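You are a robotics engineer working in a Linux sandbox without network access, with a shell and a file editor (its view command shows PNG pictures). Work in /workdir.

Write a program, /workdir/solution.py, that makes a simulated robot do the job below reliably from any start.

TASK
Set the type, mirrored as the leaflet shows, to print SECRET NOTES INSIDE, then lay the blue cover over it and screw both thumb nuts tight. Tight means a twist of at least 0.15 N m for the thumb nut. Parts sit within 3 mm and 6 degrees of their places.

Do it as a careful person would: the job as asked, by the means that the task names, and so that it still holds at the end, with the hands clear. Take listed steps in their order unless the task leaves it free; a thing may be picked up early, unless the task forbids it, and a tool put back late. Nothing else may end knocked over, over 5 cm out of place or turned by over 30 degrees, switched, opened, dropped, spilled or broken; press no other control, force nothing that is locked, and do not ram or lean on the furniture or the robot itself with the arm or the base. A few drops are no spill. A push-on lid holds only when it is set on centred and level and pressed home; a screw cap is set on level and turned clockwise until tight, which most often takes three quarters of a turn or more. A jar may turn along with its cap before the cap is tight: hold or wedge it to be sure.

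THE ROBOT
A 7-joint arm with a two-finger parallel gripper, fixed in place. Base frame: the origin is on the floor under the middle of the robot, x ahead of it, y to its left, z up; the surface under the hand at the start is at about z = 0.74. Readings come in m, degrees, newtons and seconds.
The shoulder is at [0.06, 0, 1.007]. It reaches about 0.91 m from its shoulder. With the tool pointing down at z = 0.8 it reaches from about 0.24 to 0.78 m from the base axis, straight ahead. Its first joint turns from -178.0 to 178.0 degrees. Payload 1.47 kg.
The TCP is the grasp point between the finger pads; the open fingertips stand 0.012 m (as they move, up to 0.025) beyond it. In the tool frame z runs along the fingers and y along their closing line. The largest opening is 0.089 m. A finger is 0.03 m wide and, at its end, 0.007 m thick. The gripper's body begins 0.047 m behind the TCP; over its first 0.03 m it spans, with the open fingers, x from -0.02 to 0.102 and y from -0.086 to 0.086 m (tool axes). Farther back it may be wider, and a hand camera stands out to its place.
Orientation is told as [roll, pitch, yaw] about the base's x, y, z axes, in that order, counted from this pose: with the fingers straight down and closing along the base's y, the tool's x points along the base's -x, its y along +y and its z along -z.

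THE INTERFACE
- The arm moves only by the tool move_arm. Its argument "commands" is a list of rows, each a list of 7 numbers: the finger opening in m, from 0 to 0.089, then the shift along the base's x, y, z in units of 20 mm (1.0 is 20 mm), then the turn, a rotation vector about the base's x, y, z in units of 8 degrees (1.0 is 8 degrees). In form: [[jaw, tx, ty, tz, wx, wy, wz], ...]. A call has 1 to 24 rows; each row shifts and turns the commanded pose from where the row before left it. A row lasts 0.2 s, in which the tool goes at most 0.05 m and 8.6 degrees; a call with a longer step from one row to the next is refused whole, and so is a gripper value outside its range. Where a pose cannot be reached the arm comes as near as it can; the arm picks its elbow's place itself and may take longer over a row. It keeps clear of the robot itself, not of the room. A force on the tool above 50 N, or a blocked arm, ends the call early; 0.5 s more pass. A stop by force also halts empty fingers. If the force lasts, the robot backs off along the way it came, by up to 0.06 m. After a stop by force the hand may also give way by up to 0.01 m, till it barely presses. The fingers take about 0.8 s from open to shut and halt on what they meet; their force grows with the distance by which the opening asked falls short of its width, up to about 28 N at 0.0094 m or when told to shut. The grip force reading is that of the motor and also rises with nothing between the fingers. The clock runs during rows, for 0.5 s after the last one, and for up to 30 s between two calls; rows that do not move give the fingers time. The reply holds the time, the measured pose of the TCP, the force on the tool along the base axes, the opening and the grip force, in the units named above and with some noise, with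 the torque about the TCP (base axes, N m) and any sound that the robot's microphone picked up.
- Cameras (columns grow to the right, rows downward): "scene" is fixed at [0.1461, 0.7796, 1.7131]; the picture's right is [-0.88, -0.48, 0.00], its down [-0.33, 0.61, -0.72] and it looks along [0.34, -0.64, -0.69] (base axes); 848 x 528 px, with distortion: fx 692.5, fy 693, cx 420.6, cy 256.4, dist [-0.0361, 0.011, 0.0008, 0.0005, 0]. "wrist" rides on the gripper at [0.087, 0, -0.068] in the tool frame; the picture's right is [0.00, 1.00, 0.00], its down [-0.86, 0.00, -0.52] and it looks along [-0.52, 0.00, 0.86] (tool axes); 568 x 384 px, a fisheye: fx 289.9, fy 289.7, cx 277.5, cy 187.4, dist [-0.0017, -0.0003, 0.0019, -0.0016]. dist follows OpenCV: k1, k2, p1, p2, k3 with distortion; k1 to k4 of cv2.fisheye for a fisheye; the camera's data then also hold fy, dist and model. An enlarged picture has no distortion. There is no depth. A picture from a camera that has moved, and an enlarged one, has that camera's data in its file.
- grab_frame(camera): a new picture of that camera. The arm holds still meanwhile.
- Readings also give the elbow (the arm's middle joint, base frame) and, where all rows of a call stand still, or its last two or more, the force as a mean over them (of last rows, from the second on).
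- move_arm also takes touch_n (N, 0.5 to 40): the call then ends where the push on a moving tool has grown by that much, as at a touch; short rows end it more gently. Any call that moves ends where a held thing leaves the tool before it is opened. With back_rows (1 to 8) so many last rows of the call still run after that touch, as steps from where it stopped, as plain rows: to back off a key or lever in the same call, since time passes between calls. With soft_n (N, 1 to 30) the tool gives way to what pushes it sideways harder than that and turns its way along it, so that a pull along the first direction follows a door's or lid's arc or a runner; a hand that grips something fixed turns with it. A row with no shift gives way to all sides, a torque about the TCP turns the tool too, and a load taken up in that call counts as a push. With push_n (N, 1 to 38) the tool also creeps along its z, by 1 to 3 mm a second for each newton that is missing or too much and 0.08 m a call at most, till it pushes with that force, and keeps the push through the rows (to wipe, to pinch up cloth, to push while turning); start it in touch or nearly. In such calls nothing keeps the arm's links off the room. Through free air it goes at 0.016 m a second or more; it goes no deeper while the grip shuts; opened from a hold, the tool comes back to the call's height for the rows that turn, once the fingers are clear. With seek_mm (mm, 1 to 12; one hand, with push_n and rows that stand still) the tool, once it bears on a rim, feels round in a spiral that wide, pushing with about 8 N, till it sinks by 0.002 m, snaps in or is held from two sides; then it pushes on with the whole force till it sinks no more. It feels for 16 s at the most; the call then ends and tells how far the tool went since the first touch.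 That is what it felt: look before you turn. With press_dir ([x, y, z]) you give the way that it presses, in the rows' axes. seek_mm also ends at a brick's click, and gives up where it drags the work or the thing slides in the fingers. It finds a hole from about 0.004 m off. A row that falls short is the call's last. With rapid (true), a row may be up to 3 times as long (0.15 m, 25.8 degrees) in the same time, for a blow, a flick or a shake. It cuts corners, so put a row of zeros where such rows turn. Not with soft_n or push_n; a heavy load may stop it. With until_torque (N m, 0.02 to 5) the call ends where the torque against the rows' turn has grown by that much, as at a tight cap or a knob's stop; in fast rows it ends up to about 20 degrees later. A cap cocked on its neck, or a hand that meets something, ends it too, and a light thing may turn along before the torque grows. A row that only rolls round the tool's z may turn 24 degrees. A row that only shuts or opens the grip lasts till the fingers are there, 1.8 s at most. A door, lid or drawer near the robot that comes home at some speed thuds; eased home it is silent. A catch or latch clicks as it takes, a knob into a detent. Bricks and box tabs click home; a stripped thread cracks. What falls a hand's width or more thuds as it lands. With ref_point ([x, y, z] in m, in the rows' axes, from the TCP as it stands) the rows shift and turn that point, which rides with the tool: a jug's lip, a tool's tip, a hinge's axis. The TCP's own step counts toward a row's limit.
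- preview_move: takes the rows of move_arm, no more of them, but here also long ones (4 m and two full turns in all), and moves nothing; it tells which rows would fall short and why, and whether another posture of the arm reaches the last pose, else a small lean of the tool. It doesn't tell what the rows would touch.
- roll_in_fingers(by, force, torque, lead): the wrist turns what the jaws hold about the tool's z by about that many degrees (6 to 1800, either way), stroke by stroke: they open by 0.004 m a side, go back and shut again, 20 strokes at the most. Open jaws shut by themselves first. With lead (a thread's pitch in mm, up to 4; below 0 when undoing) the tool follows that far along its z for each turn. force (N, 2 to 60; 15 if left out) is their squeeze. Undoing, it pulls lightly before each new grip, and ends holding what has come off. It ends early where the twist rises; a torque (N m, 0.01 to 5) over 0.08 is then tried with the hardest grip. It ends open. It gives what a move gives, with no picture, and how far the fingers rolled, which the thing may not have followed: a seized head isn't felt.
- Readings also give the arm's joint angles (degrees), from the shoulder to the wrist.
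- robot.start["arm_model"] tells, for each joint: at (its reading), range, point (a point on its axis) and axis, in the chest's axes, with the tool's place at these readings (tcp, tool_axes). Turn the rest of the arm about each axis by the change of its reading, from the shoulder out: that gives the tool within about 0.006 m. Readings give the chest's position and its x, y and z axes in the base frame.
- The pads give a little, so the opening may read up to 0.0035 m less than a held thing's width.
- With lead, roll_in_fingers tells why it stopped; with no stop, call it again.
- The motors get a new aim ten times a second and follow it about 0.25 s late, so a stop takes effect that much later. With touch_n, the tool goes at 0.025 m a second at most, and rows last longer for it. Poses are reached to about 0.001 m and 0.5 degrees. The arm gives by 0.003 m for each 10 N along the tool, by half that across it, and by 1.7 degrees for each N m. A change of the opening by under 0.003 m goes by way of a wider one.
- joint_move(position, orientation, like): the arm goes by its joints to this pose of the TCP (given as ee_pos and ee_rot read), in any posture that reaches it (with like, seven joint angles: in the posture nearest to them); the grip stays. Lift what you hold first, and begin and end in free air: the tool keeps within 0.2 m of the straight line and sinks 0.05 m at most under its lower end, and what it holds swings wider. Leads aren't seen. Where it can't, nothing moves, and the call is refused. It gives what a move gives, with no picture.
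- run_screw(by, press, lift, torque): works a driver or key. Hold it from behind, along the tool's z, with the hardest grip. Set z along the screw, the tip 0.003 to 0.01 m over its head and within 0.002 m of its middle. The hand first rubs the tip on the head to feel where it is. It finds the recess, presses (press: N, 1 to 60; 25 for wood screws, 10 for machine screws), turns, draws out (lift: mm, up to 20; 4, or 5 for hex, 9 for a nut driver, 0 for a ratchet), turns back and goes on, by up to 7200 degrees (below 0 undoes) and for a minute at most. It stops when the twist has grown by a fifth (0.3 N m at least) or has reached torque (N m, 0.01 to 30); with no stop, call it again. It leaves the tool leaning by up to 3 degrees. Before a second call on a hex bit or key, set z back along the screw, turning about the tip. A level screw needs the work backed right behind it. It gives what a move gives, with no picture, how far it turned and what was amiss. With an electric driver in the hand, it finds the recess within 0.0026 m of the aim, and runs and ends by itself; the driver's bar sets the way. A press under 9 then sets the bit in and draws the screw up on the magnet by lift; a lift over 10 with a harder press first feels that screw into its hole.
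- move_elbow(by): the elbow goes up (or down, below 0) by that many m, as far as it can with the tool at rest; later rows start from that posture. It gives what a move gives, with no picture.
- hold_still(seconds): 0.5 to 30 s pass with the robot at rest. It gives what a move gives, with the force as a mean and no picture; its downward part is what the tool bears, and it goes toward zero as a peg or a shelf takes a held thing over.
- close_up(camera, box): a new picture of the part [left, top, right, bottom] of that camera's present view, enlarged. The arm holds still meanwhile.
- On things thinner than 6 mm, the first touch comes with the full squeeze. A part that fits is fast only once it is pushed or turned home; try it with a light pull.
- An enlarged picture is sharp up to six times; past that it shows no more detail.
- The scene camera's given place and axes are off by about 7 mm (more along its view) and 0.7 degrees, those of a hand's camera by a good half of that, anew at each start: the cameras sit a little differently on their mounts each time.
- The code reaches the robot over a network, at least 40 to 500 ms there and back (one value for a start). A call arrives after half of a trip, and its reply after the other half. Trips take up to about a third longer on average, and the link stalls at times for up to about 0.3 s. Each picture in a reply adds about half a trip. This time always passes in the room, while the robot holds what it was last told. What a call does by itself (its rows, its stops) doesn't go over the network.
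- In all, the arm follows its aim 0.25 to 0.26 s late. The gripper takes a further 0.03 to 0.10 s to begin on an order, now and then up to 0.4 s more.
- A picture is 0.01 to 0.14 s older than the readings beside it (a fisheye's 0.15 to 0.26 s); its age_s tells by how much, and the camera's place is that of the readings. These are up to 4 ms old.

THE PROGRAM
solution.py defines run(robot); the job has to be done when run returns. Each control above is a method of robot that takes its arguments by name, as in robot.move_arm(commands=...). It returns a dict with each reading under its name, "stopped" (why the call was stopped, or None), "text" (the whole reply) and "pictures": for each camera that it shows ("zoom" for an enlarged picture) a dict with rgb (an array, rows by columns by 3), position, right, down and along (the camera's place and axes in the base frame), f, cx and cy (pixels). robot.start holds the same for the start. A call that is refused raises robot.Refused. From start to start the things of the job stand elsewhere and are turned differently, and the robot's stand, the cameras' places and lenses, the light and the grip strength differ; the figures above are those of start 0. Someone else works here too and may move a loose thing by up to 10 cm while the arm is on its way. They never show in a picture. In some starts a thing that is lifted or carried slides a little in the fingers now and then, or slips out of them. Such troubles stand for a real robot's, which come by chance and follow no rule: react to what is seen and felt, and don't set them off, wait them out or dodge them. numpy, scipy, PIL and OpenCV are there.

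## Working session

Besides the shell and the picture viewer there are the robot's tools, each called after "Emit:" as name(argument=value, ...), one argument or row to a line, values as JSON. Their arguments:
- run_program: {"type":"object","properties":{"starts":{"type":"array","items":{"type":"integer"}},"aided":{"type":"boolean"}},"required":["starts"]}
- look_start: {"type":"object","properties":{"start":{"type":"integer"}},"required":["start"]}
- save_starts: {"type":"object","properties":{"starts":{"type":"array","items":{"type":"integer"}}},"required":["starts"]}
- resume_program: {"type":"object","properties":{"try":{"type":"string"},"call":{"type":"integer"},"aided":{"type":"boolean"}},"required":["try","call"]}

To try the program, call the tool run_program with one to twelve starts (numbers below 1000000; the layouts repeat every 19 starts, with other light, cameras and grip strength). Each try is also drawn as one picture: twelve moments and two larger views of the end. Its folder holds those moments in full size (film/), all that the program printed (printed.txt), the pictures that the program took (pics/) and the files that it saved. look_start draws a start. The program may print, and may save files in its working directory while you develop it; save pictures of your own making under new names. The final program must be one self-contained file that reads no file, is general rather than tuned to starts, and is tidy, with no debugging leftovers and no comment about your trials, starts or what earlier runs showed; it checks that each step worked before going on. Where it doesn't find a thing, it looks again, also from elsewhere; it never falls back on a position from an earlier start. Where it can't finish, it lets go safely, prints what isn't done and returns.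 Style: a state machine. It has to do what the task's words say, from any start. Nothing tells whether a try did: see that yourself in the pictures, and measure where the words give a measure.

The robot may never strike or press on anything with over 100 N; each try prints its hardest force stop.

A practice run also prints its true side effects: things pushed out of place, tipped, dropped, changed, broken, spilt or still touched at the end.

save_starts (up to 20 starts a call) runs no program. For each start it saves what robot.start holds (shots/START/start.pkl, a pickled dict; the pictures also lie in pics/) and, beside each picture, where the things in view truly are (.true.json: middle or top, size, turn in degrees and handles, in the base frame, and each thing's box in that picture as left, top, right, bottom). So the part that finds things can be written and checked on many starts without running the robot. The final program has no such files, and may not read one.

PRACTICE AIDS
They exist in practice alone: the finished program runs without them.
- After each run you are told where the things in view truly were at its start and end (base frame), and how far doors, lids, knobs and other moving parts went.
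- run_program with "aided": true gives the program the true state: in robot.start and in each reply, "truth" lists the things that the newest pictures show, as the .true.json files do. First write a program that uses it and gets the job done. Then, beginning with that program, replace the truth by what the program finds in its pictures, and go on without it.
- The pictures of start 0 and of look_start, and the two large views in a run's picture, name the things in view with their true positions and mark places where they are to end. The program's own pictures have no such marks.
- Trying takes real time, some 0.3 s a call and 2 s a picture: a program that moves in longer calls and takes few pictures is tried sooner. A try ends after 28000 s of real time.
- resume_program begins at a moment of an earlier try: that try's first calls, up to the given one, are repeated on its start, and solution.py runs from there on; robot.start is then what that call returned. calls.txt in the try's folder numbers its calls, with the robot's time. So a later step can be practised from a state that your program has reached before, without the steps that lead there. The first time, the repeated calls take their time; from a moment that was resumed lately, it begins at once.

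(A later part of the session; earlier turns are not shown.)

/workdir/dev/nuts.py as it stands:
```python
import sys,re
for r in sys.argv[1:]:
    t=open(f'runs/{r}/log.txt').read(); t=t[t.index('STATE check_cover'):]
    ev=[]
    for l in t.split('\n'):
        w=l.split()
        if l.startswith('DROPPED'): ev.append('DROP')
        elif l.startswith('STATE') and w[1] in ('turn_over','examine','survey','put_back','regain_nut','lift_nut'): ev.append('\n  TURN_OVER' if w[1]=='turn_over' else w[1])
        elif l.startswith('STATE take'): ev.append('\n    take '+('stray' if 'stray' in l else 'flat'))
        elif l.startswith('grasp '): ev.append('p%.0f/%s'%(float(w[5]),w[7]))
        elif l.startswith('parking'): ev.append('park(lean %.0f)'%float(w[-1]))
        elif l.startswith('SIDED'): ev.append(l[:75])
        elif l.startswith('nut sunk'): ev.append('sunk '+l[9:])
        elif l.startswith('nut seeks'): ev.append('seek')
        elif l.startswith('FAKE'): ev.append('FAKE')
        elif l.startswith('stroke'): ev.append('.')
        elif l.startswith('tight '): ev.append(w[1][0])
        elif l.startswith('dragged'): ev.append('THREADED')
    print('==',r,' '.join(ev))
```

```bash
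cd /workdir && cp -r src dev/src_v9 && ls runs | tail -20 && python3 dev/nuts.py 047_start79 047_start78 047_start74 047_start75 047_start82 2>&1 | tail -80; grep STATE runs/047_start76/log.txt | head -60
```

```text
045_start75
045_start76
045_start77
045_start78
045_start79
045_start80
045_start81
045_start82
045_start83
045_start84
046_start73
046_start78
046_start79
046_start81
047_start74
047_start75
047_start76
047_start78
047_start79
047_start82
== 047_start79 
    take flat p-0/None 
  TURN_OVER 
    take stray p-15/62 park(lean 103) examine 
    take stray p-15/60 park(lean 16) 
    take flat p-0/None seek sunk 0.0211 lift_nut put_back park(lean 0) 
  TURN_OVER 
    take stray p-15/62 park(lean 103) examine SIDED [0.1501, 0.9887, -0.004] [0.1317, 0.9654, -0.225] 0.0035 
    take stray p-15/58 park(lean 17) 
    take flat p-0/None seek sunk 0.028 THREADED . . . . . . F . T 
    take flat p-0/None sunk 0.0287 THREADED . . . . . . . F . T
== 047_start78 
  TURN_OVER 
    take stray p-15/62 park(lean 103) examine examine examine examine examine 
    take stray p-15/60 park(lean 164) 
    take flat p-0/None sunk 0.0208 lift_nut FAKE . . . . . . . . . . lift_nut put_back park(lean 0) examine examine examine 
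  TURN_OVER 
    take stray p-15/62 park(lean 103) examine SIDED [0.1601, 0.987, -0.0142] [0.1305, 0.9656, -0.225] 0.0034 examine examine examine 
    take stray p-15/60 park(lean 16) 
    take flat p-0/None seek sunk 0.0273 THREADED . . . . . . F . T 
    take flat p-0/None seek sunk 0.0275 THREADED . . . . . . . F . F . T
== 047_start74 
    take flat p-0/None 
  TURN_OVER 
    take stray p-15/62 park(lean 103) 
    take flat p-0/None seek sunk 0.0233 THREADED . . . . . . . F . T examine 
    take stray p-15/60 park(lean 163) 
    take flat p-0/None sunk 0.0204 lift_nut FAKE . . . . . . . . . . lift_nut . . . . . . . . . . lift_nut put_back park(lean 0) 
  TURN_OVER 
    take stray p-15/62 park(lean 103) examine 
    take stray p-15/58 park(lean 163) 
    take flat p-0/None seek sunk 0.0247 THREADED . . . . . . . F . F . T
== 047_start75 
  TURN_OVER 
    take stray p-15/62 park(lean 103) examine 
    take stray p-15/56 park(lean 162) put_back DROP 
    take flat p-0/None sunk 0.0283 THREADED . . . . . . . F . T survey examine 
    take flat p-0/None put_back DROP 
    take flat p15/None park(lean 0) 
    take flat p-0/None sunk 0.021 lift_nut put_back park(lean 0) examine 
  TURN_OVER 
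    take stray p-15/62 park(lean 103) put_back DROP examine examine examine examine 
    take stray p-15/58 park(lean 163) 
    take flat p-0/None put_back park(lean 0) examine 
    take flat p-0/None sunk 0.021 lift_nut . . . . . . . . . . lift_nut put_back park(lean 0) examine examine 
  TURN_OVER 
    take stray p-15/62 park(lean 103) examine SIDED [0.4161, -0.9091, -0.0197] [0.401, -0.888, -0.225] 0.0029 examine 
    take stray p-15/60 park(lean 16) 
    take flat p-0/None seek sunk 0.0263 THREADED . . . . . . . F . F . T
== 047_start82 
  TURN_OVER 
    take stray p-15/62 park(lean 103) examine SIDED [0.4527, 0.8914, -0.0215] [0.4538, 0.8622, -0.225] 0.0048 examine 
    take stray p-15/60 park(lean 16) 
    take flat p-0/None seek sunk 0.0264 THREADED . . . . . . . F . T 
    take flat p-0/None 
    take flat p-0/None sunk 0.0208 lift_nut put_back park(lean 0) examine 
  TURN_OVER 
    take stray p-15/62 park(lean 103) examine SIDED [-0.1358, 0.9907, -0.002] [-0.1378, 0.9646, -0.225] 0.0017 
    take stray p-15/58 park(lean 17) 
    take flat p-0/None seek sunk 0.0271 THREADED . . . . . . . F . T
STATE locate 0 None
STATE calibrate 16 None
STATE survey 71 None
STATE choose 124 None
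STATE check_type 124 None
STATE choose 124 None
STATE fetch 124 ('cover', [0.72, -0.0195, 0.7508], -96)
STATE take 130 ('cover', [0.7195, -0.0191, 0.752], -96)
STATE carry_cover 136 ('cover', [0.7195, -0.0191, 0.752], -96)
STATE put_back 140 ('cover', [0.7195, -0.0191, 0.752], -96)
STATE dropped 140 ('cover', [0.7195, -0.0191, 0.752], -96)
STATE check_cover 141 ('cover', [0.5706, -0.1118, 0.8477], -90)
STATE choose 147 ('cover', [0.5706, -0.1118, 0.8477], -90)
STATE survey 147 ('cover', [0.5706, -0.1118, 0.8477], -90)
STATE choose 213 ('cover', [0.5706, -0.1118, 0.8477], -90)
STATE survey 213 ('cover', [0.5706, -0.1118, 0.8477], -90)
STATE choose 258 ('cover', [0.5706, -0.1118, 0.8477], -90)
STATE survey 258 ('cover', [0.5706, -0.1118, 0.8477], -90)
STATE choose 359 ('cover', [0.5706, -0.1118, 0.8477], -90)
STATE examine 359 ('cover', [0.5706, -0.1118, 0.8477], -90)
STATE choose 371 ('cover', [0.5706, -0.1118, 0.8477], -90)
STATE examine 371 ('cover', [0.5706, -0.1118, 0.8477], -90)
STATE choose 371 ('cover', [0.5706, -0.1118, 0.8477], -90)
STATE examine 371 ('cover', [0.5706, -0.1118, 0.8477], -90)
STATE choose 371 ('cover', [0.5706, -0.1118, 0.8477], -90)
STATE examine 371 ('cover', [0.5706, -0.1118, 0.8477], -90)
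STATE choose 371 ('cover', [0.5706, -0.1118, 0.8477], -90)
STATE examine 371 ('cover', [0.5706, -0.1118, 0.8477], -90)
STATE choose 371 ('cover', [0.5706, -0.1118, 0.8477], -90)
STATE examine 371 ('cover', [0.5706, -0.1118, 0.8477], -90)
STATE choose 371 ('cover', [0.5706, -0.1118, 0.8477], -90)
STATE survey 371 ('cover', [0.5706, -0.1118, 0.8477], -90)
STATE choose 418 ('cover', [0.5706, -0.1118, 0.8477], -90)
STATE survey 418 ('cover', [0.5706, -0.1118, 0.8477], -90)
```

```bash
cd /workdir && cat runs/047_start76/printed.txt | head -30; grep -n "" runs/047_start76/log.txt | sed -n '1,400p' | cut -c1-220 | awk '/STATE fetch/{f=1} f' | head -90; ls runs/047_start76 runs/047_start76/film
```

```text
Stopped: could not find and reach all that is needed. Not done: setting 17 of the blocks, laying the cover, tightening 2 of the thumb nuts.
79:STATE fetch 124 ('cover', [0.72, -0.0195, 0.7508], -96)
80:   #53 t 103.8 [0.5734, -0.091, 0.9103] [0.0, 0.3, -95.8] e [0.6, 0.1, 0.1] F [-0.2, -0.2, 0.7] Tz -0.02 w 0.0888 q [-16, 13, 6, 110, -1, 57, -93]
81:   #54 t 105.3 [0.5729, -0.0912, 0.9098] [0.0, 0.3, -95.9] e [0.1, -0.1, -0.4] F [-0.3, 0.1, 0.6] Tz 0.02 w 0.0561 q [-16, 13, 7, 111, -1, 56, -93]
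82:   #55 t 107.3 [0.7099, -0.1129, 0.8343] [-0.1, -0.1, -96.0] e [-0.8, 0.1, 0.3] F [-0.4, -0.6, -0.2] Tz 0.0 w 0.0561 q [-14, 46, 6, 73, -5, 62, -92]
83:   #56 picture off [-0.1, 0.1, -0.5] opening 0.0561
84:cover [0.7195, -0.0191, 0.752] -95.5993 0.1207 0.712 184
85:cover [0.5651, -0.0193, 0.7485] -89.0492 1.8698 0.2264 53
86:STATE take 130 ('cover', [0.7195, -0.0191, 0.752], -96)
87:grasp [0.7103, -0.1127, 0.7699] -95.5993 -0.0 True None 0.042 0.056
88:   #57 t 111.7 [0.711, -0.1133, 0.771] [-0.1, -0.1, -95.9] e [0.7, -0.6, -0.9] F [-0.8, -0.1, -1.0] Tz -0.02 w 0.0561 q [-14, 51, 5, 74, -5, 55, -91]
89:   #58 t 113.0 [0.7104, -0.1125, 0.7711] [-0.1, -0.1, -95.4] e [0.5, -0.2, -0.2] F [-0.2, 0.3, 0.7] Tz 0.03 w 0.0561 q [-14, 51, 6, 74, -5, 55, -92]
90:   #59 t 114.2 [0.7106, -0.1126, 0.7699] [-0.1, -0.1, -95.4] e [0.7, -0.2, -0.7] F [-0.2, -0.8, 0.3] Tz -0.01 w 0.0561 q [-14, 51, 6, 74, -5, 55, -92]
91:   #60 t 116.2 [0.7106, -0.1127, 0.7699] [-0.1, -0.1, -95.4] e [0.7, -0.3, -0.7] F [0.0, -0.3, 0.2] Tz -0.02 w 0.0419 q [-14, 51, 6, 74, -5, 55, -92]
92:STATE carry_cover 136 ('cover', [0.7195, -0.0191, 0.752], -96)
93:   #61 t 119.1 [0.5706, -0.1118, 0.8477] [0.1, -0.3, -89.9] e [0.0, 0.0, 0.0] F [-0.6, -0.9, -0.1] Tz -0.03 w 0.0001 q [-20, 18, 8, 114, -4, 47, -100] stopped in row 6: the held thing left the tool; the commanded pose
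94:STATE put_back 140 ('cover', [0.7195, -0.0191, 0.752], -96)
95:STATE dropped 140 ('cover', [0.7195, -0.0191, 0.752], -96)
96:DROPPED cover
97:   #62 t 120.4 [0.5706, -0.1118, 0.8478] [0.1, -0.3, -89.9] e [0.0, 0.0, 0.1] F [0.6, 0.2, -0.1] Tz -0.03 w 0.0001 q [-20, 18, 8, 114, -4, 47, -100]
98:STATE check_cover 141 ('cover', [0.5706, -0.1118, 0.8477], -90)
99:   #63 t 124.2 [0.5002, -0.0201, 0.9025] [0.0, 24.9, -179.9] e [-0.3, -0.6, 0.2] F [-0.3, -0.5, -0.5] Tz 0.01 w 0.0885 q [-19, -13, 18, 152, 16, 16, -15]
100:   #64 picture off [0.1, 0.1, 0.1] opening 0.0885
101:cover [0.6034, -0.0264, 0.757] -95.0465 0.8759 0.7365 296
102:cover [0.6034, -0.0264, 0.757] -95.047 0.8681 0.7399 296
103:cover [0.6034, -0.0264, 0.757] -95.0469 0.8686 0.7365 296
104:cover [0.6033, -0.0263, 0.7572] -95.0944 0.9662 0.723 296
105:cover [0.5692, -0.02, 0.7506] -90.8946 0.5892 0.2264 296
106:plate [570.0116, -19.6322] -89.9744 share 1.0
107:cover on [6.769, 33.35, 1.2571] -5.0726 0.8681 0.7399
108:STATE choose 147 ('cover', [0.5706, -0.1118, 0.8477], -90)
109:STATE survey 147 ('cover', [0.5706, -0.1118, 0.8477], -90)
110:   #65 t 128.4 [0.4999, -0.0201, 0.9105] [0.0, 24.9, -179.9] e [-0.5, -0.4, 0.2] F [0.2, -0.3, -0.7] Tz 0.0 w 0.0885 q [-19, -15, 18, 151, 16, 18, -15]
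111:   #66 t 129.8 [0.5668, -0.0194, 0.9975] [0.0, 30.8, -179.8] e [0.0, 0.3, -0.1] F [-0.4, 0.5, -0.1] Tz 0.01 w 0.0885 q [-39, -14, 36, 136, 22, 26, -19]
112:   #67 t 130.9 [0.5665, -0.0196, 0.9973] [0.0, 30.9, -179.9] e [-0.3, 0.1, -0.3] F [-0.3, 0.1, -0.6] Tz -0.01 w 0.0885 q [-39, -15, 36, 136, 22, 26, -19]
113:   #68 t 132.4 [0.5665, -0.0196, 0.9973] [0.0, 30.9, -179.9] e [-0.3, 0.1, -0.3] F [-0.2, 0.2, 0.7] Tz 0.01 w 0.0885 q [-39, -15, 36, 136, 22, 26, -19]
114:   #69 picture off [0.1, -0.3, -0.0] opening 0.0885
115:cover [0.6033, -0.0264, 0.7569] -95.1112 0.4511 0.5642 296
116:cover [0.6033, -0.0264, 0.7569] -95.1087 0.4303 0.5608 296
117:cover [0.6033, -0.0264, 0.7569] -95.1112 0.4511 0.5642 296
118:cover [0.604, -0.0257, 0.7589] -95.4169 6.7821 0.4966 296
119:cover [0.5693, -0.017, 0.7515] -88.7298 5.8652 0.2061 296
120:   #70 t 137.8 [0.467, -0.0201, 0.9627] [-0.2, 40.1, 179.9] e [-0.3, -0.4, -0.0] F [-0.6, -0.2, -0.5] Tz 0.02 w 0.0885 q [-26, -34, 30, 161, 58, 15, -46]
121:   #71 t 138.8 [0.4675, -0.02, 0.963] [-0.2, 40.0, 180.0] e [0.2, -0.3, 0.3] F [0.0, 0.8, 0.4] Tz 0.02 w 0.0885 q [-26, -34, 30, 161, 58, 15, -46]
122:   #72 t 140.3 [0.4674, -0.02, 0.9629] [-0.2, 40.0, 180.0] e [0.1, -0.3, 0.2] F [0.3, 0.8, 0.1] Tz 0.02 w 0.0885 q [-26, -34, 30, 161, 58, 15, -46]
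123:   #73 picture off [-0.3, -0.1, 0.1] opening 0.0885
124:plate [569.7127, -19.7532] -89.8837 share 1.0
125:   #74 t 144.0 [0.4699, -0.34, 0.9478] [0.1, 40.0, 178.7] e [0.2, 0.3, 0.1] F [0.0, 0.2, 0.7] Tz 0.0 w 0.0885 q [-44, 0, -2, 130, 58, 32, -90]
126:   #75 t 145.7 [0.4699, -0.34, 0.9477] [0.1, 40.0, 178.7] e [0.2, 0.3, -0.0] F [-0.1, 0.4, -0.3] Tz 0.0 w 0.0885 q [-44, 0, -2, 130, 58, 32, -90]
127:   #76 t 148.4 [0.6884, -0.5, 0.9479] [0.1, 40.1, 180.0] e [-0.3, -1.1, 0.2] F [-0.6, 0.1, 0.1] Tz -0.03 w 0.0885 q [-42, 54, -5, 52, 41, 50, -64]
128:   #77 picture off [-0.0, 0.2, -0.3] opening 0.0885
129:seen []
130:   #78 t 151.7 [0.7171, -0.2693, 0.9486] [0.1, 40.1, 180.0] e [-0.3, 0.3, 0.9] F [-0.1, 0.2, 0.1] Tz -0.02 w 0.0885 q [-22, 28, -2, 96, 42, 24, -58]
131:   #79 picture off [0.0, -0.1, 0.1] opening 0.0885
132:seen [('E', 0.7841, -0.2977, np.float64(-27.2), 0.974), ('R', 0.7373, -0.1991, np.float64(88.4), 0.982)]
133:   #80 t 155.0 [0.7173, -0.0206, 0.9471] [0.1, 40.1, 179.9] e [-0.1, -1.0, -0.6] F [-0.3, 0.3, -0.5] Tz -0.01 w 0.0885 q [12, 19, -13, 115, 24, 7, -21]
134:   #81 picture off [-0.0, 0.5, -0.1] opening 0.0885
135:seen []
136:   #82 t 158.5 [0.7178, 0.2291, 0.9473] [0.1, 40.1, -180.0] e [0.4, -1.2, -0.4] F [0.2, 0.2, 0.4] Tz 0.01 w 0.0885 q [57, 32, -40, 104, 9, 14, 20]
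137:   #83 picture off [-0.1, -0.1, 0.1] opening 0.0885
138:seen [('E', 0.6819, 0.2603, np.float64(-78.9), 0.977), ('E', 0.7405, 0.3044, np.float64(160.7), 0.973), ('nut', 0.7469, 0.2579, np.float64(-0.0), 1.0)]
139:   #84 t 162.1 [0.7176, 0.4795, 0.9477] [0.1, 40.1, -180.0] e [0.3, -0.8, -0.1] F [0.3, -0.5, 0.2] Tz 0.0 w 0.0885 q [58, 62, -39, 49, 8, 45, 43]
140:   #85 picture off [-0.2, -0.1, -0.1] opening 0.0885
141:seen []
142:   #86 t 164.9 [0.5842, 0.4795, 0.9541] [0.2, 28.0, -180.0] e [0.7, -0.9, -0.7] F [0.5, -0.1, -0.3] Tz 0.0 w 0.0885 q [76, 42, -41, 78, 8, 48, 43]
143:   #87 picture off [-0.1, 0.2, 0.4] opening 0.0885
144:seen [('S', 0.5968, 0.3383, np.float64(-24.8), 0.978)]
145:   #88 t 168.4 [0.5834, 0.2302, 0.9549] [0.1, 28.0, -180.0] e [-0.0, -0.2, 0.1] F [-0.1, 0.8, -0.3] Tz 0.01 w 0.0885 q [82, 10, -58, 122, -9, 27, 34]
146:   #89 picture off [0.3, -0.0, 0.1] opening 0.0885
147:seen [('T', 0.6511, 0.1554, np.float64(-8.4), 0.983), ('I', 0.5968, 0.1612, np.float64(15.7), 0.989), ('T', 0.5305, 0.1683, np.float64(-27.1), 0.984), ('E', 0.6817, 0.2604, np.float64(-78.9), 0.977), ('E', 0.7403, 0.
148:   #90 t 171.9 [0.5825, -0.0201, 0.9549] [0.1, 28.0, -180.0] e [-0.9, -0.5, 0.1] F [-0.1, 0.9, 0.7] Tz 0.02 w 0.0885 q [72, -15, -74, 134, -30, 24, 19]
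149:   #91 picture off [0.1, -0.0, -0.0] opening 0.0885
150:seen [('O', 0.634, -0.1826, np.float64(121.9), 0.975)]
151:   #92 t 175.4 [0.5826, -0.2698, 0.9546] [0.1, 28.0, -180.0] e [-0.8, -0.2, -0.2] F [0.1, -1.3, 0.6] Tz 0.0 w 0.0885 q [78, -34, -102, 116, -34, 34, -8]
152:   #93 picture off [-0.2, -0.2, -0.2] opening 0.0885
153:seen [('N', 0.59, -0.4151, np.float64(104.6), 0.987), ('N', 0.6312, -0.3251, np.float64(61.0), 0.976), ('E', 0.7836, -0.2977, np.float64(-27.2), 0.977), ('S', 0.5177, -0.2863, np.float64(-122.4), 0.981), ('S', 0.5981
154:   #94 t 178.6 [0.5399, 0.0001, 1.0302] [0.1, 0.1, 179.9] e [-0.1, 0.1, -0.1] F [-0.6, 0.9, -0.6] Tz -0.01 w 0.0885 q [94, -12, -87, 106, -13, 75, 10]
155:   #95 t 181.5 [0.5399, -0.0002, 1.0295] [0.2, 0.1, -179.8] e [-0.1, -0.2, -0.8] F [0.8, -0.5, 0.1] Tz -0.03 w 0.0885 q [11, 0, -11, 106, 0, 73, 0]
156:   #96 t 182.6 [0.5399, -0.0001, 1.0299] [0.2, 0.2, -179.8] e [-0.1, -0.1, -0.4] F [-0.1, 0.0, 0.2] Tz -0.01 w 0.0885 q [11, 0, -11, 106, 0, 73, 0]
157:   #97 t 186.6 [0.5838, -0.5198, 0.9546] [0.1, 27.9, -179.8] e [0.3, -0.2, -0.2] F [0.3, 0.1, -0.6] Tz -0.01 w 0.0885 q [-40, 45, -18, 63, 40, 61, -67]
158:   #98 picture off [-0.2, -0.5, -0.0] opening 0.0885
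159:seen [('N', 0.5898, -0.4155, np.float64(104.6), 0.983)]
160:   #99 t 189.4 [0.4261, -0.5197, 0.9639] [0.0, 18.1, -179.9] e [-0.6, -0.0, -0.2] F [0.1, -0.2, 0.4] Tz 0.03 w 0.0885 q [-39, 28, -27, 86, 32, 64, -76]
161:   #100 picture off [0.0, -0.0, -0.3] opening 0.0885
162:seen [('N', 0.589, -0.4153, np.float64(104.8), 0.98)]
163:   #101 t 191.7 [0.368, -0.4479, 0.9636] [0.0, 18.1, 179.6] e [0.0, 0.4, -0.4] F [0.6, 0.0, 0.5] Tz 0.0 w 0.0885 q [-33, 9, -29, 111, 25, 55, -75]
164:   #102 t 193.7 [0.4264, -0.2693, 0.9636] [0.1, 18.2, 179.9] e [-0.3, 0.4, -0.4] F [-0.5, -0.1, -0.1] Tz -0.01 w 0.0885 q [-59, -12, 18, 134, 22, 45, -55]
165:   #103 t 194.8 [0.4263, -0.2699, 0.9639] [0.0, 18.2, 179.9] e [-0.4, -0.2, -0.1] F [0.4, -0.1, 0.6] Tz -0.05 w 0.0885 q [-59, -12, 18, 134, 22, 46, -55]
166:   #104 t 196.3 [0.4263, -0.2698, 0.9639] [0.0, 18.2, 179.9] e [-0.4, -0.1, -0.1] F [0.2, -0.9, -0.3] Tz 0.02 w 0.0885 q [-59, -12, 18, 134, 22, 46, -55]
167:   #105 picture off [0.4, -0.1, 0.0] opening 0.0885
168:seen [('N', 0.5901, -0.4149, np.float64(104.8), 0.985), ('S', 0.5175, -0.2862, np.float64(-122.9), 0.973), ('S', 0.5978, -0.2768, np.float64(78.2), 0.977), ('E', 0.5605, -0.2008, np.float64(-162.2), 0.982), ('nut', 0
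runs/047_start76:
calls.txt
film
film.png
log.txt
pics
printed.txt
solution.py

runs/047_start76/film:
00_0s.png
01_21s.png
02_46s.png
03_77s.png
04_104s.png
05_128s.png
06_165s.png
07_197s.png
08_244s.png
09_287s.png
10_355s.png
11_407s.png
```

```bash
cd /workdir && wc -l src/*.py && cat src/f_rest.py
```

```text
   231 src/a_base.py
   633 src/b_vision.py
   151 src/c_arm.py
   321 src/d_world.py
   601 src/e_job.py
   296 src/f_rest.py
  2233 total
    # -- states: the cover

    def fit_held_cover(self):
        """Look at the cover in the fingers; gives the picture, or None if it isn't seen."""
        view = self.arm.look(apply(self.arm.pose @ self.hold, (0.04, 0, 0)), 170)
        fits = [fit_edges(view, view.blue, view.hand @ frame(pitch=droop) @ self.hold, cover_edges,
                          FREE, (0.004, 0.002, 0.001), 0.01) for droop in (0, -4, 4, -8)]
        pose, share, _ = max(fits, key=lambda fit: fit[1])
        hold = inverse(view.hand) @ pose
        log("held cover", place_of(hold) * 1000, yaw_of(hold), pitch_of(hold), lean_of(hold), "share", share, "at", place_of(pose) * 1000, yaw_of(pose), pitch_of(pose))  #DBG
        if share < 0.5:
            return None
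        self.hold = hold
        return view

    def track_type(self, view):
        """Bring the plate's pose up to date by the letters; False if too few are in place."""
        world, pairs = self.world, []
        for index, stood in world.type.items():
            if view.sees(apply(world.plate @ stood, FACE[::7])).all():
                pose, likeness = fit_letter(view, CELLS[index][0], world.plate @ stood)
                if likeness > 0.85:
                    pairs.append((place_of(stood), place_of(pose)))
        if len(pairs) < 3:
            return False
        stood, seen = np.transpose(pairs, (1, 0, 2))
        fit = least_squares(
            lambda x: 1000 * (apply(nudged(world.plate, x, LEVEL), stood) - seen)[:, :2].ravel(),
            np.zeros(3), loss="cauchy", f_scale=0.3)
        log("type", len(pairs), fit.x, fit.fun.round(2))  #DBG
        log("LETTERS", repr(dict(eye=view.eye.tolist(), hand=view.hand.tolist(), plate=world.plate.tolist(), stood=stood.tolist(), seen=seen.tolist(), hold=None if self.hold is None else self.hold.tolist(), mount=self.arm.mount.tolist(), tight=len(world.tight), covered=world.covered, cam=list(map(float, view.picture["position"])))))  #DBG
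        world.plate = nudged(world.plate, fit.x, LEVEL)
        return True

    def cover_hand(self, height):
        """The hand pose that holds the cover so high over its seat."""
        hands = [self.world.plate @ frame((0, 0, COVER_SEAT + height), yaw) @ inverse(self.hold)
                 for yaw in (0, 180)]
        return min(hands, key=lambda hand: abs(twist_of(hand) - twist_of(self.arm.pose)))

    def carry_cover(self):
        """Bring the cover over the plate, high enough that it may droop."""
        if self.bring(self.cover_hand(0.045)) and self.fit_held_cover():
            return self.lay_cover
        return self.put_back

    def lay_cover(self):
        """Lower the cover over the type and the studs, until it or the fingertips bear."""
        arm = self.arm
        if self.attempt("lay the cover", 24) % 6 == 5:
            return self.put_back
        there = arm.feel(self.cover_hand(0.029), 3.0, rest=2) and self.holding()
        view = there and self.fit_held_cover()
        if not view or not self.track_type(view):
            return self.put_back
        ready = self.cover_hand(0.025)
        if arm.feel(ready, 3.0):
            arm.settle(ready, 0.0003, 5, 0.15)
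            log("aim error", step_from(ready, arm.pose)[0] * 1000, step_from(ready, arm.pose)[1])  #DBG
            arm.lower(0.027, 3.0, 0.002)
        log("cover lowered", step_from(self.cover_hand(0), arm.pose)[0] * 1000, step_from(ready, arm.pose)[1])  #DBG
        if not self.holding():
            return self.dropped
        if arm.pose[2, 3] > self.cover_hand(0.011)[2, 3]:
            arm.feel(raised(arm.aim, ready[2, 3] + 0.004 - arm.aim[2, 3]), 10.0)
            return self.lay_cover
        arm.grip(self.grasp.opening)
        self.hold = None
        self.rise()
        return self.check_cover

    def return_cover(self):
        """Put the cover back on its rest; the type is then read anew."""
        arm, world = self.arm, self.world
        self.attempt("put the cover back", 4)
        hands = [world.rest @ frame(yaw=yaw) @ inverse(self.hold) for yaw in (0, 180)]
        hand = min(hands, key=lambda hand: (not reachable(hand),
                                            abs(twist_of(hand) - twist_of(arm.pose))))
        if not self.set_down(hand):
            return self.put_back
        self.target, world.type = Thing("cover", hand @ self.hold), {}
        arm.grip(self.grasp.opening)
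        self.hold = None
        self.rise()
        return self.look_around

    def check_cover(self):
        """See whether the cover lies flat on the plate; if not, it is a loose thing again."""
        world = self.world
        self.arm.jaw = OPEN
        x, y, _ = place_of(world.plate)
        view = self.look_down(x, y, 0.26, 25, 190)
        cover = self.spot_cover(view, (x, y), 0.25, (COVER_SEAT, 0.0, 0.028, 0.04))
        if not cover:
            return self.look_around
        self.track_plate(view)
        off = inverse(raised(world.plate, COVER_SEAT)) @ cover.pose
        log("cover on", place_of(off) * 1000, yaw_of(off), lean_of(off), cover.score)  #DBG
        if np.linalg.norm(place_of(off)) < 0.004 and lean_of(off) < 2:
            world.forget(cover)
            world.covered = True
            self.read_type(view)
        return self.choose

    # -- states: the nuts

    def next_stud(self):
        return self.world.stud(1 if 1 not in self.world.tight else -1)

    def nut_hand(self, height, twist=WOUND_BACK):
        """The hand pose, ready to turn clockwise, with the TCP so high over the stud's foot."""
        place = place_of(self.next_stud()) + height * UP
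        return frame(place, azimuth(place) + twist)

    def track_stud(self):
        """Bring the plate's pose up to date from above a stud, by the letters next to it or else
        by the plate's corner; False if neither is where it was."""
        arm, stud = self.arm, self.next_stud()
        letters = (place_of(stud) + place_of(self.world.plate)) / 2 + LETTER_HEIGHT * UP
        if self.track_type(arm.look(letters, 130)):
            return True
        view = arm.look(apply(arm.pose, (-0.03, 0, -0.02)), 150)
        for height in (NUT_SEAT, STUD_TOP - 0.004, STUD_TOP + 0.008):
            view.hide(nut_corners(raised(stud, height)))
        return self.track_plate(view)

    def start_nut(self):
        """Set the held nut on its stud, feeling for the stud if the nut bears on its end."""
        arm = self.arm
        if self.attempt("set a nut on its stud", 21) % 3 == 2:
            return self.put_back
        if not self.bring(self.nut_hand(STUD_TOP + 0.008) @ inverse(self.hold)):
            return self.put_back
        view = arm.look(apply(arm.pose @ self.hold, (-0.03, 0, 0)), 150)
        for freedom in (0, 2):
            pose, share, _ = fit_edges(view, view.tint / 200, view.hand @ self.hold, nut_edges,
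                                       (freedom,), (0.005, 0.002, 0.0015), 0.01, 0.0006)
            hold = inverse(view.hand) @ pose
            log("held nut", (place_of(hold) - place_of(self.hold)) * 1000, place_of(self.hold) * 1000, share)  #DBG
            likely = apart(hold, self.hold) < 0.0013 or self.tries["missed the stud"] % 2
            if share > 0.4 and likely:
                self.hold = hold
                break
        if not self.track_stud():
            return self.put_back
        ready = self.nut_hand(STUD_TOP + 0.003) @ inverse(self.hold)
        if arm.feel(ready, 3.0):
            arm.settle(ready)
            log("aim error", step_from(ready, arm.pose)[0] * 1000)  #DBG
            arm.lower(0.009, 5.0, 0.001)
        log("nut touches", step_from(ready, arm.pose)[0] * 1000)  #DBG
        if self.holding() and arm.pose[2, 3] > ready[2, 3] - 0.0046:
            arm.seek(3.0)
            log("nut seeks", step_from(ready, arm.pose)[0] * 1000)  #DBG
        return self.thread_nut if self.holding() else self.dropped

    def turn_over(self):
        """The thread keeps refusing the nut that was last put down: try its other side."""
        world = self.world
        nut = min(world.loose("nut"), key=lambda nut: apart(nut.pose, self.target.pose))
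        world.forget(nut)
        world.things.append(turned_over(nut))
        self.tries["missed the stud"] = 0
        return self.choose

    def regain_nut(self):
        """Take hold of a nut that was left on its stud, whether or not the thread has it."""
        arm = self.arm
        self.attempt("take the nut on its stud", 4)
        height = self.target.pose[2, 3] - self.world.table
        self.width, self.hold = 2 * NUT_RADIUS, frame(-fingertip(2 * NUT_RADIUS) * UP)
        across = min(twist_of(self.next_stud()) % 180 + 180, WOUND_BACK)
        self.grasp = Grasp(self.nut_hand(height - self.hold[2, 3], across), 0.045, self.width, True)
        arm.jaw = self.grasp.opening
        if self.travel(raised(self.grasp.hand, 0.03)) and arm.feel(self.grasp.hand, 3.0):
            arm.settle(self.grasp.hand, 0.0004, 3)
        arm.grip(0.0)
        if not self.holding():
            return self.dropped
        return self.thread_nut if height > NUT_SEAT + 0.005 else self.turn_nut

    def thread_nut(self):
        """Turn the nut under a light push, and try by a light pull whether the thread took it."""
        arm = self.arm
        arm.send([STILL] * 4, push_n=8.0)
        nut = level(arm.pose @ self.hold, 0)
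        log("nut sunk", (arm.pose @ self.hold)[2, 3] - self.world.table)  #DBG
        if (arm.pose @ self.hold)[2, 3] < self.world.table + NUT_SEAT + 0.003:
            return self.lift_nut
        turns = np.linspace(0, WOUND_ON - twist_of(arm.aim), 41)[1:]
        arm.follow([nut @ frame(yaw=turn) @ inverse(nut) @ arm.aim for turn in turns], push_n=6.0)
        low = arm.pose[2, 3]
        for by in [0.0045] + [0.0015] * 7:
            arm.send([upward(by)] + [STILL] * 3)
            log("pull", -arm.reply["mean force"][2], arm.pose[2, 3] - low, (arm.pose @ self.hold)[2, 3] - self.world.table)  #DBG
            if not self.holding():
                return self.dropped
            if arm.reply["mean force"][2] < -2.5:
                arm.send([upward(-0.002)])
                dragged = place_of(arm.pose @ self.hold) - place_of(self.next_stud())
                log("dragged", dragged * 1000)  #DBG
                self.world.plate = shifted(self.world.plate, dragged * [0.5, 0.5, 0])
                self.hold, self.tries["missed the stud"] = None, 0
                return self.turn_nut
        self.tries["missed the stud"] += 1
        sunk = self.world.table + STUD_TOP - (level(arm.pose, low) @ self.hold)[2, 3]
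        if abs(sunk) < 0.006:
            self.hold = raised(self.hold, sunk - 0.001)
        arm.send([upward(0.006), STILL])
        arm.aim = arm.pose
        return self.start_nut

    def lift_nut(self):
        """Lift off a nut that slides down its stud or only spins: it lies the wrong way up."""
        self.hold = None
        if not self.arm.withdraw(0.02):
            return self.turn_nut
        self.hold = frame(-fingertip(self.width) * UP)
        self.tries["missed the stud"] = NUT_MISSES
        return self.put_back

    def straddle(self, twist=WOUND_BACK):
        """Let go of the nut, turn back and centre the open fingers on it, at that twist."""
        arm = self.arm
        arm.grip(NUT_OPENING)
        arm.aim = arm.pose
        arm.roll(WOUND_BACK - twist_of(arm.aim))
        arm.feel(self.nut_hand(NUT_GRIP), 4.0, rest=2)
        self.track_stud()
        if twist != WOUND_BACK:
            arm.feel(self.nut_hand(NUT_GRIP, twist), 4.0, rest=1)
        arm.settle(self.nut_hand(NUT_GRIP, twist), 0.0004, 3)

    def turn_nut(self):
        """Give the nut one stroke of the wrist."""
        arm = self.arm
        self.straddle()
        arm.grip(0.0)
        if not self.holding():
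            return self.dropped
        arm.send([upward(-0.002)])
        free = arm.roll(WOUND_ON - twist_of(arm.aim), until_torque=0.12)
        log("stroke", free, twist_of(arm.pose), arm.pose[2, 3] - self.world.table)  #DBG
        if not free:
            return self.tighten_nut
        return self.lift_nut if self.attempt("screw a nut down", 36) % 10 == 9 else self.turn_nut

    def tighten_nut(self):
        """Tighten the nut by torque, and see that it has come all the way down. The first stroke
        asks for all that the fingers can give; where they slip, the next takes the flutes at
        another angle and asks for less, but never for less than the task does."""
        arm = self.arm
        turn = self.attempt("tighten a nut", len(TORQUES))
        self.straddle(250 - 10 * (turn % 3))
        tight = arm.twist(TORQUES[turn])
        seat = raised(self.next_stud(), NUT_SEAT)
        depth = stud_depth(arm.look(place_of(seat) + NUT_HEIGHT * UP, 60), seat)
        log("tight", tight, depth, arm.reply.get("fingers rolled"))  #DBG
        if not tight or depth is None or depth > 0.002:
            return self.turn_nut
        self.world.tight.append(-1 if 1 in self.world.tight else 1)
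        self.rise()
        return self.choose

    # -- states: the end

    def finish(self):
        """Take the hand away."""
        self.arm.jaw = OPEN
        x, y, _ = place_of(self.world.plate)
        self.track_plate(self.look_down(x, y, 0.24, 25, 165))
        print("The type is set, the cover lies on it and both thumb nuts are tight.")

    def give_up(self, reason):
        """Put down what is held, take the hand away and tell what is left undone."""
        arm, world = self.arm, self.world
        with suppress(Stuck, arm.robot.Refused):
            if self.hold is not None and self.holding():
                self.tries.clear()
                self.rise()
                (self.return_cover if self.target.kind == "cover" else self.park)()
        with suppress(arm.robot.Refused):
            if self.hold is not None and self.holding():
                arm.lower(arm.pose[2, 3] - world.table, 3.0, 0.005)
            arm.grip(min(OPEN, arm.width + 0.008))
            self.rise()
        blocks, nuts = len(CELLS) - len(world.set_cells), 2 - len(world.tight)
        steps = {f"setting {blocks} of the blocks": blocks, "laying the cover": not world.covered,
                 f"tightening {nuts} of the thumb nuts": nuts}
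        undone = ", ".join(step for step, left in steps.items() if left)
        print(f"Stopped: {reason}. Not done: {undone or 'the last look at the work'}.")


def run(robot):
    _LOG.append(open('log.txt', 'w'))  #DBG
    Job(robot).run()
```

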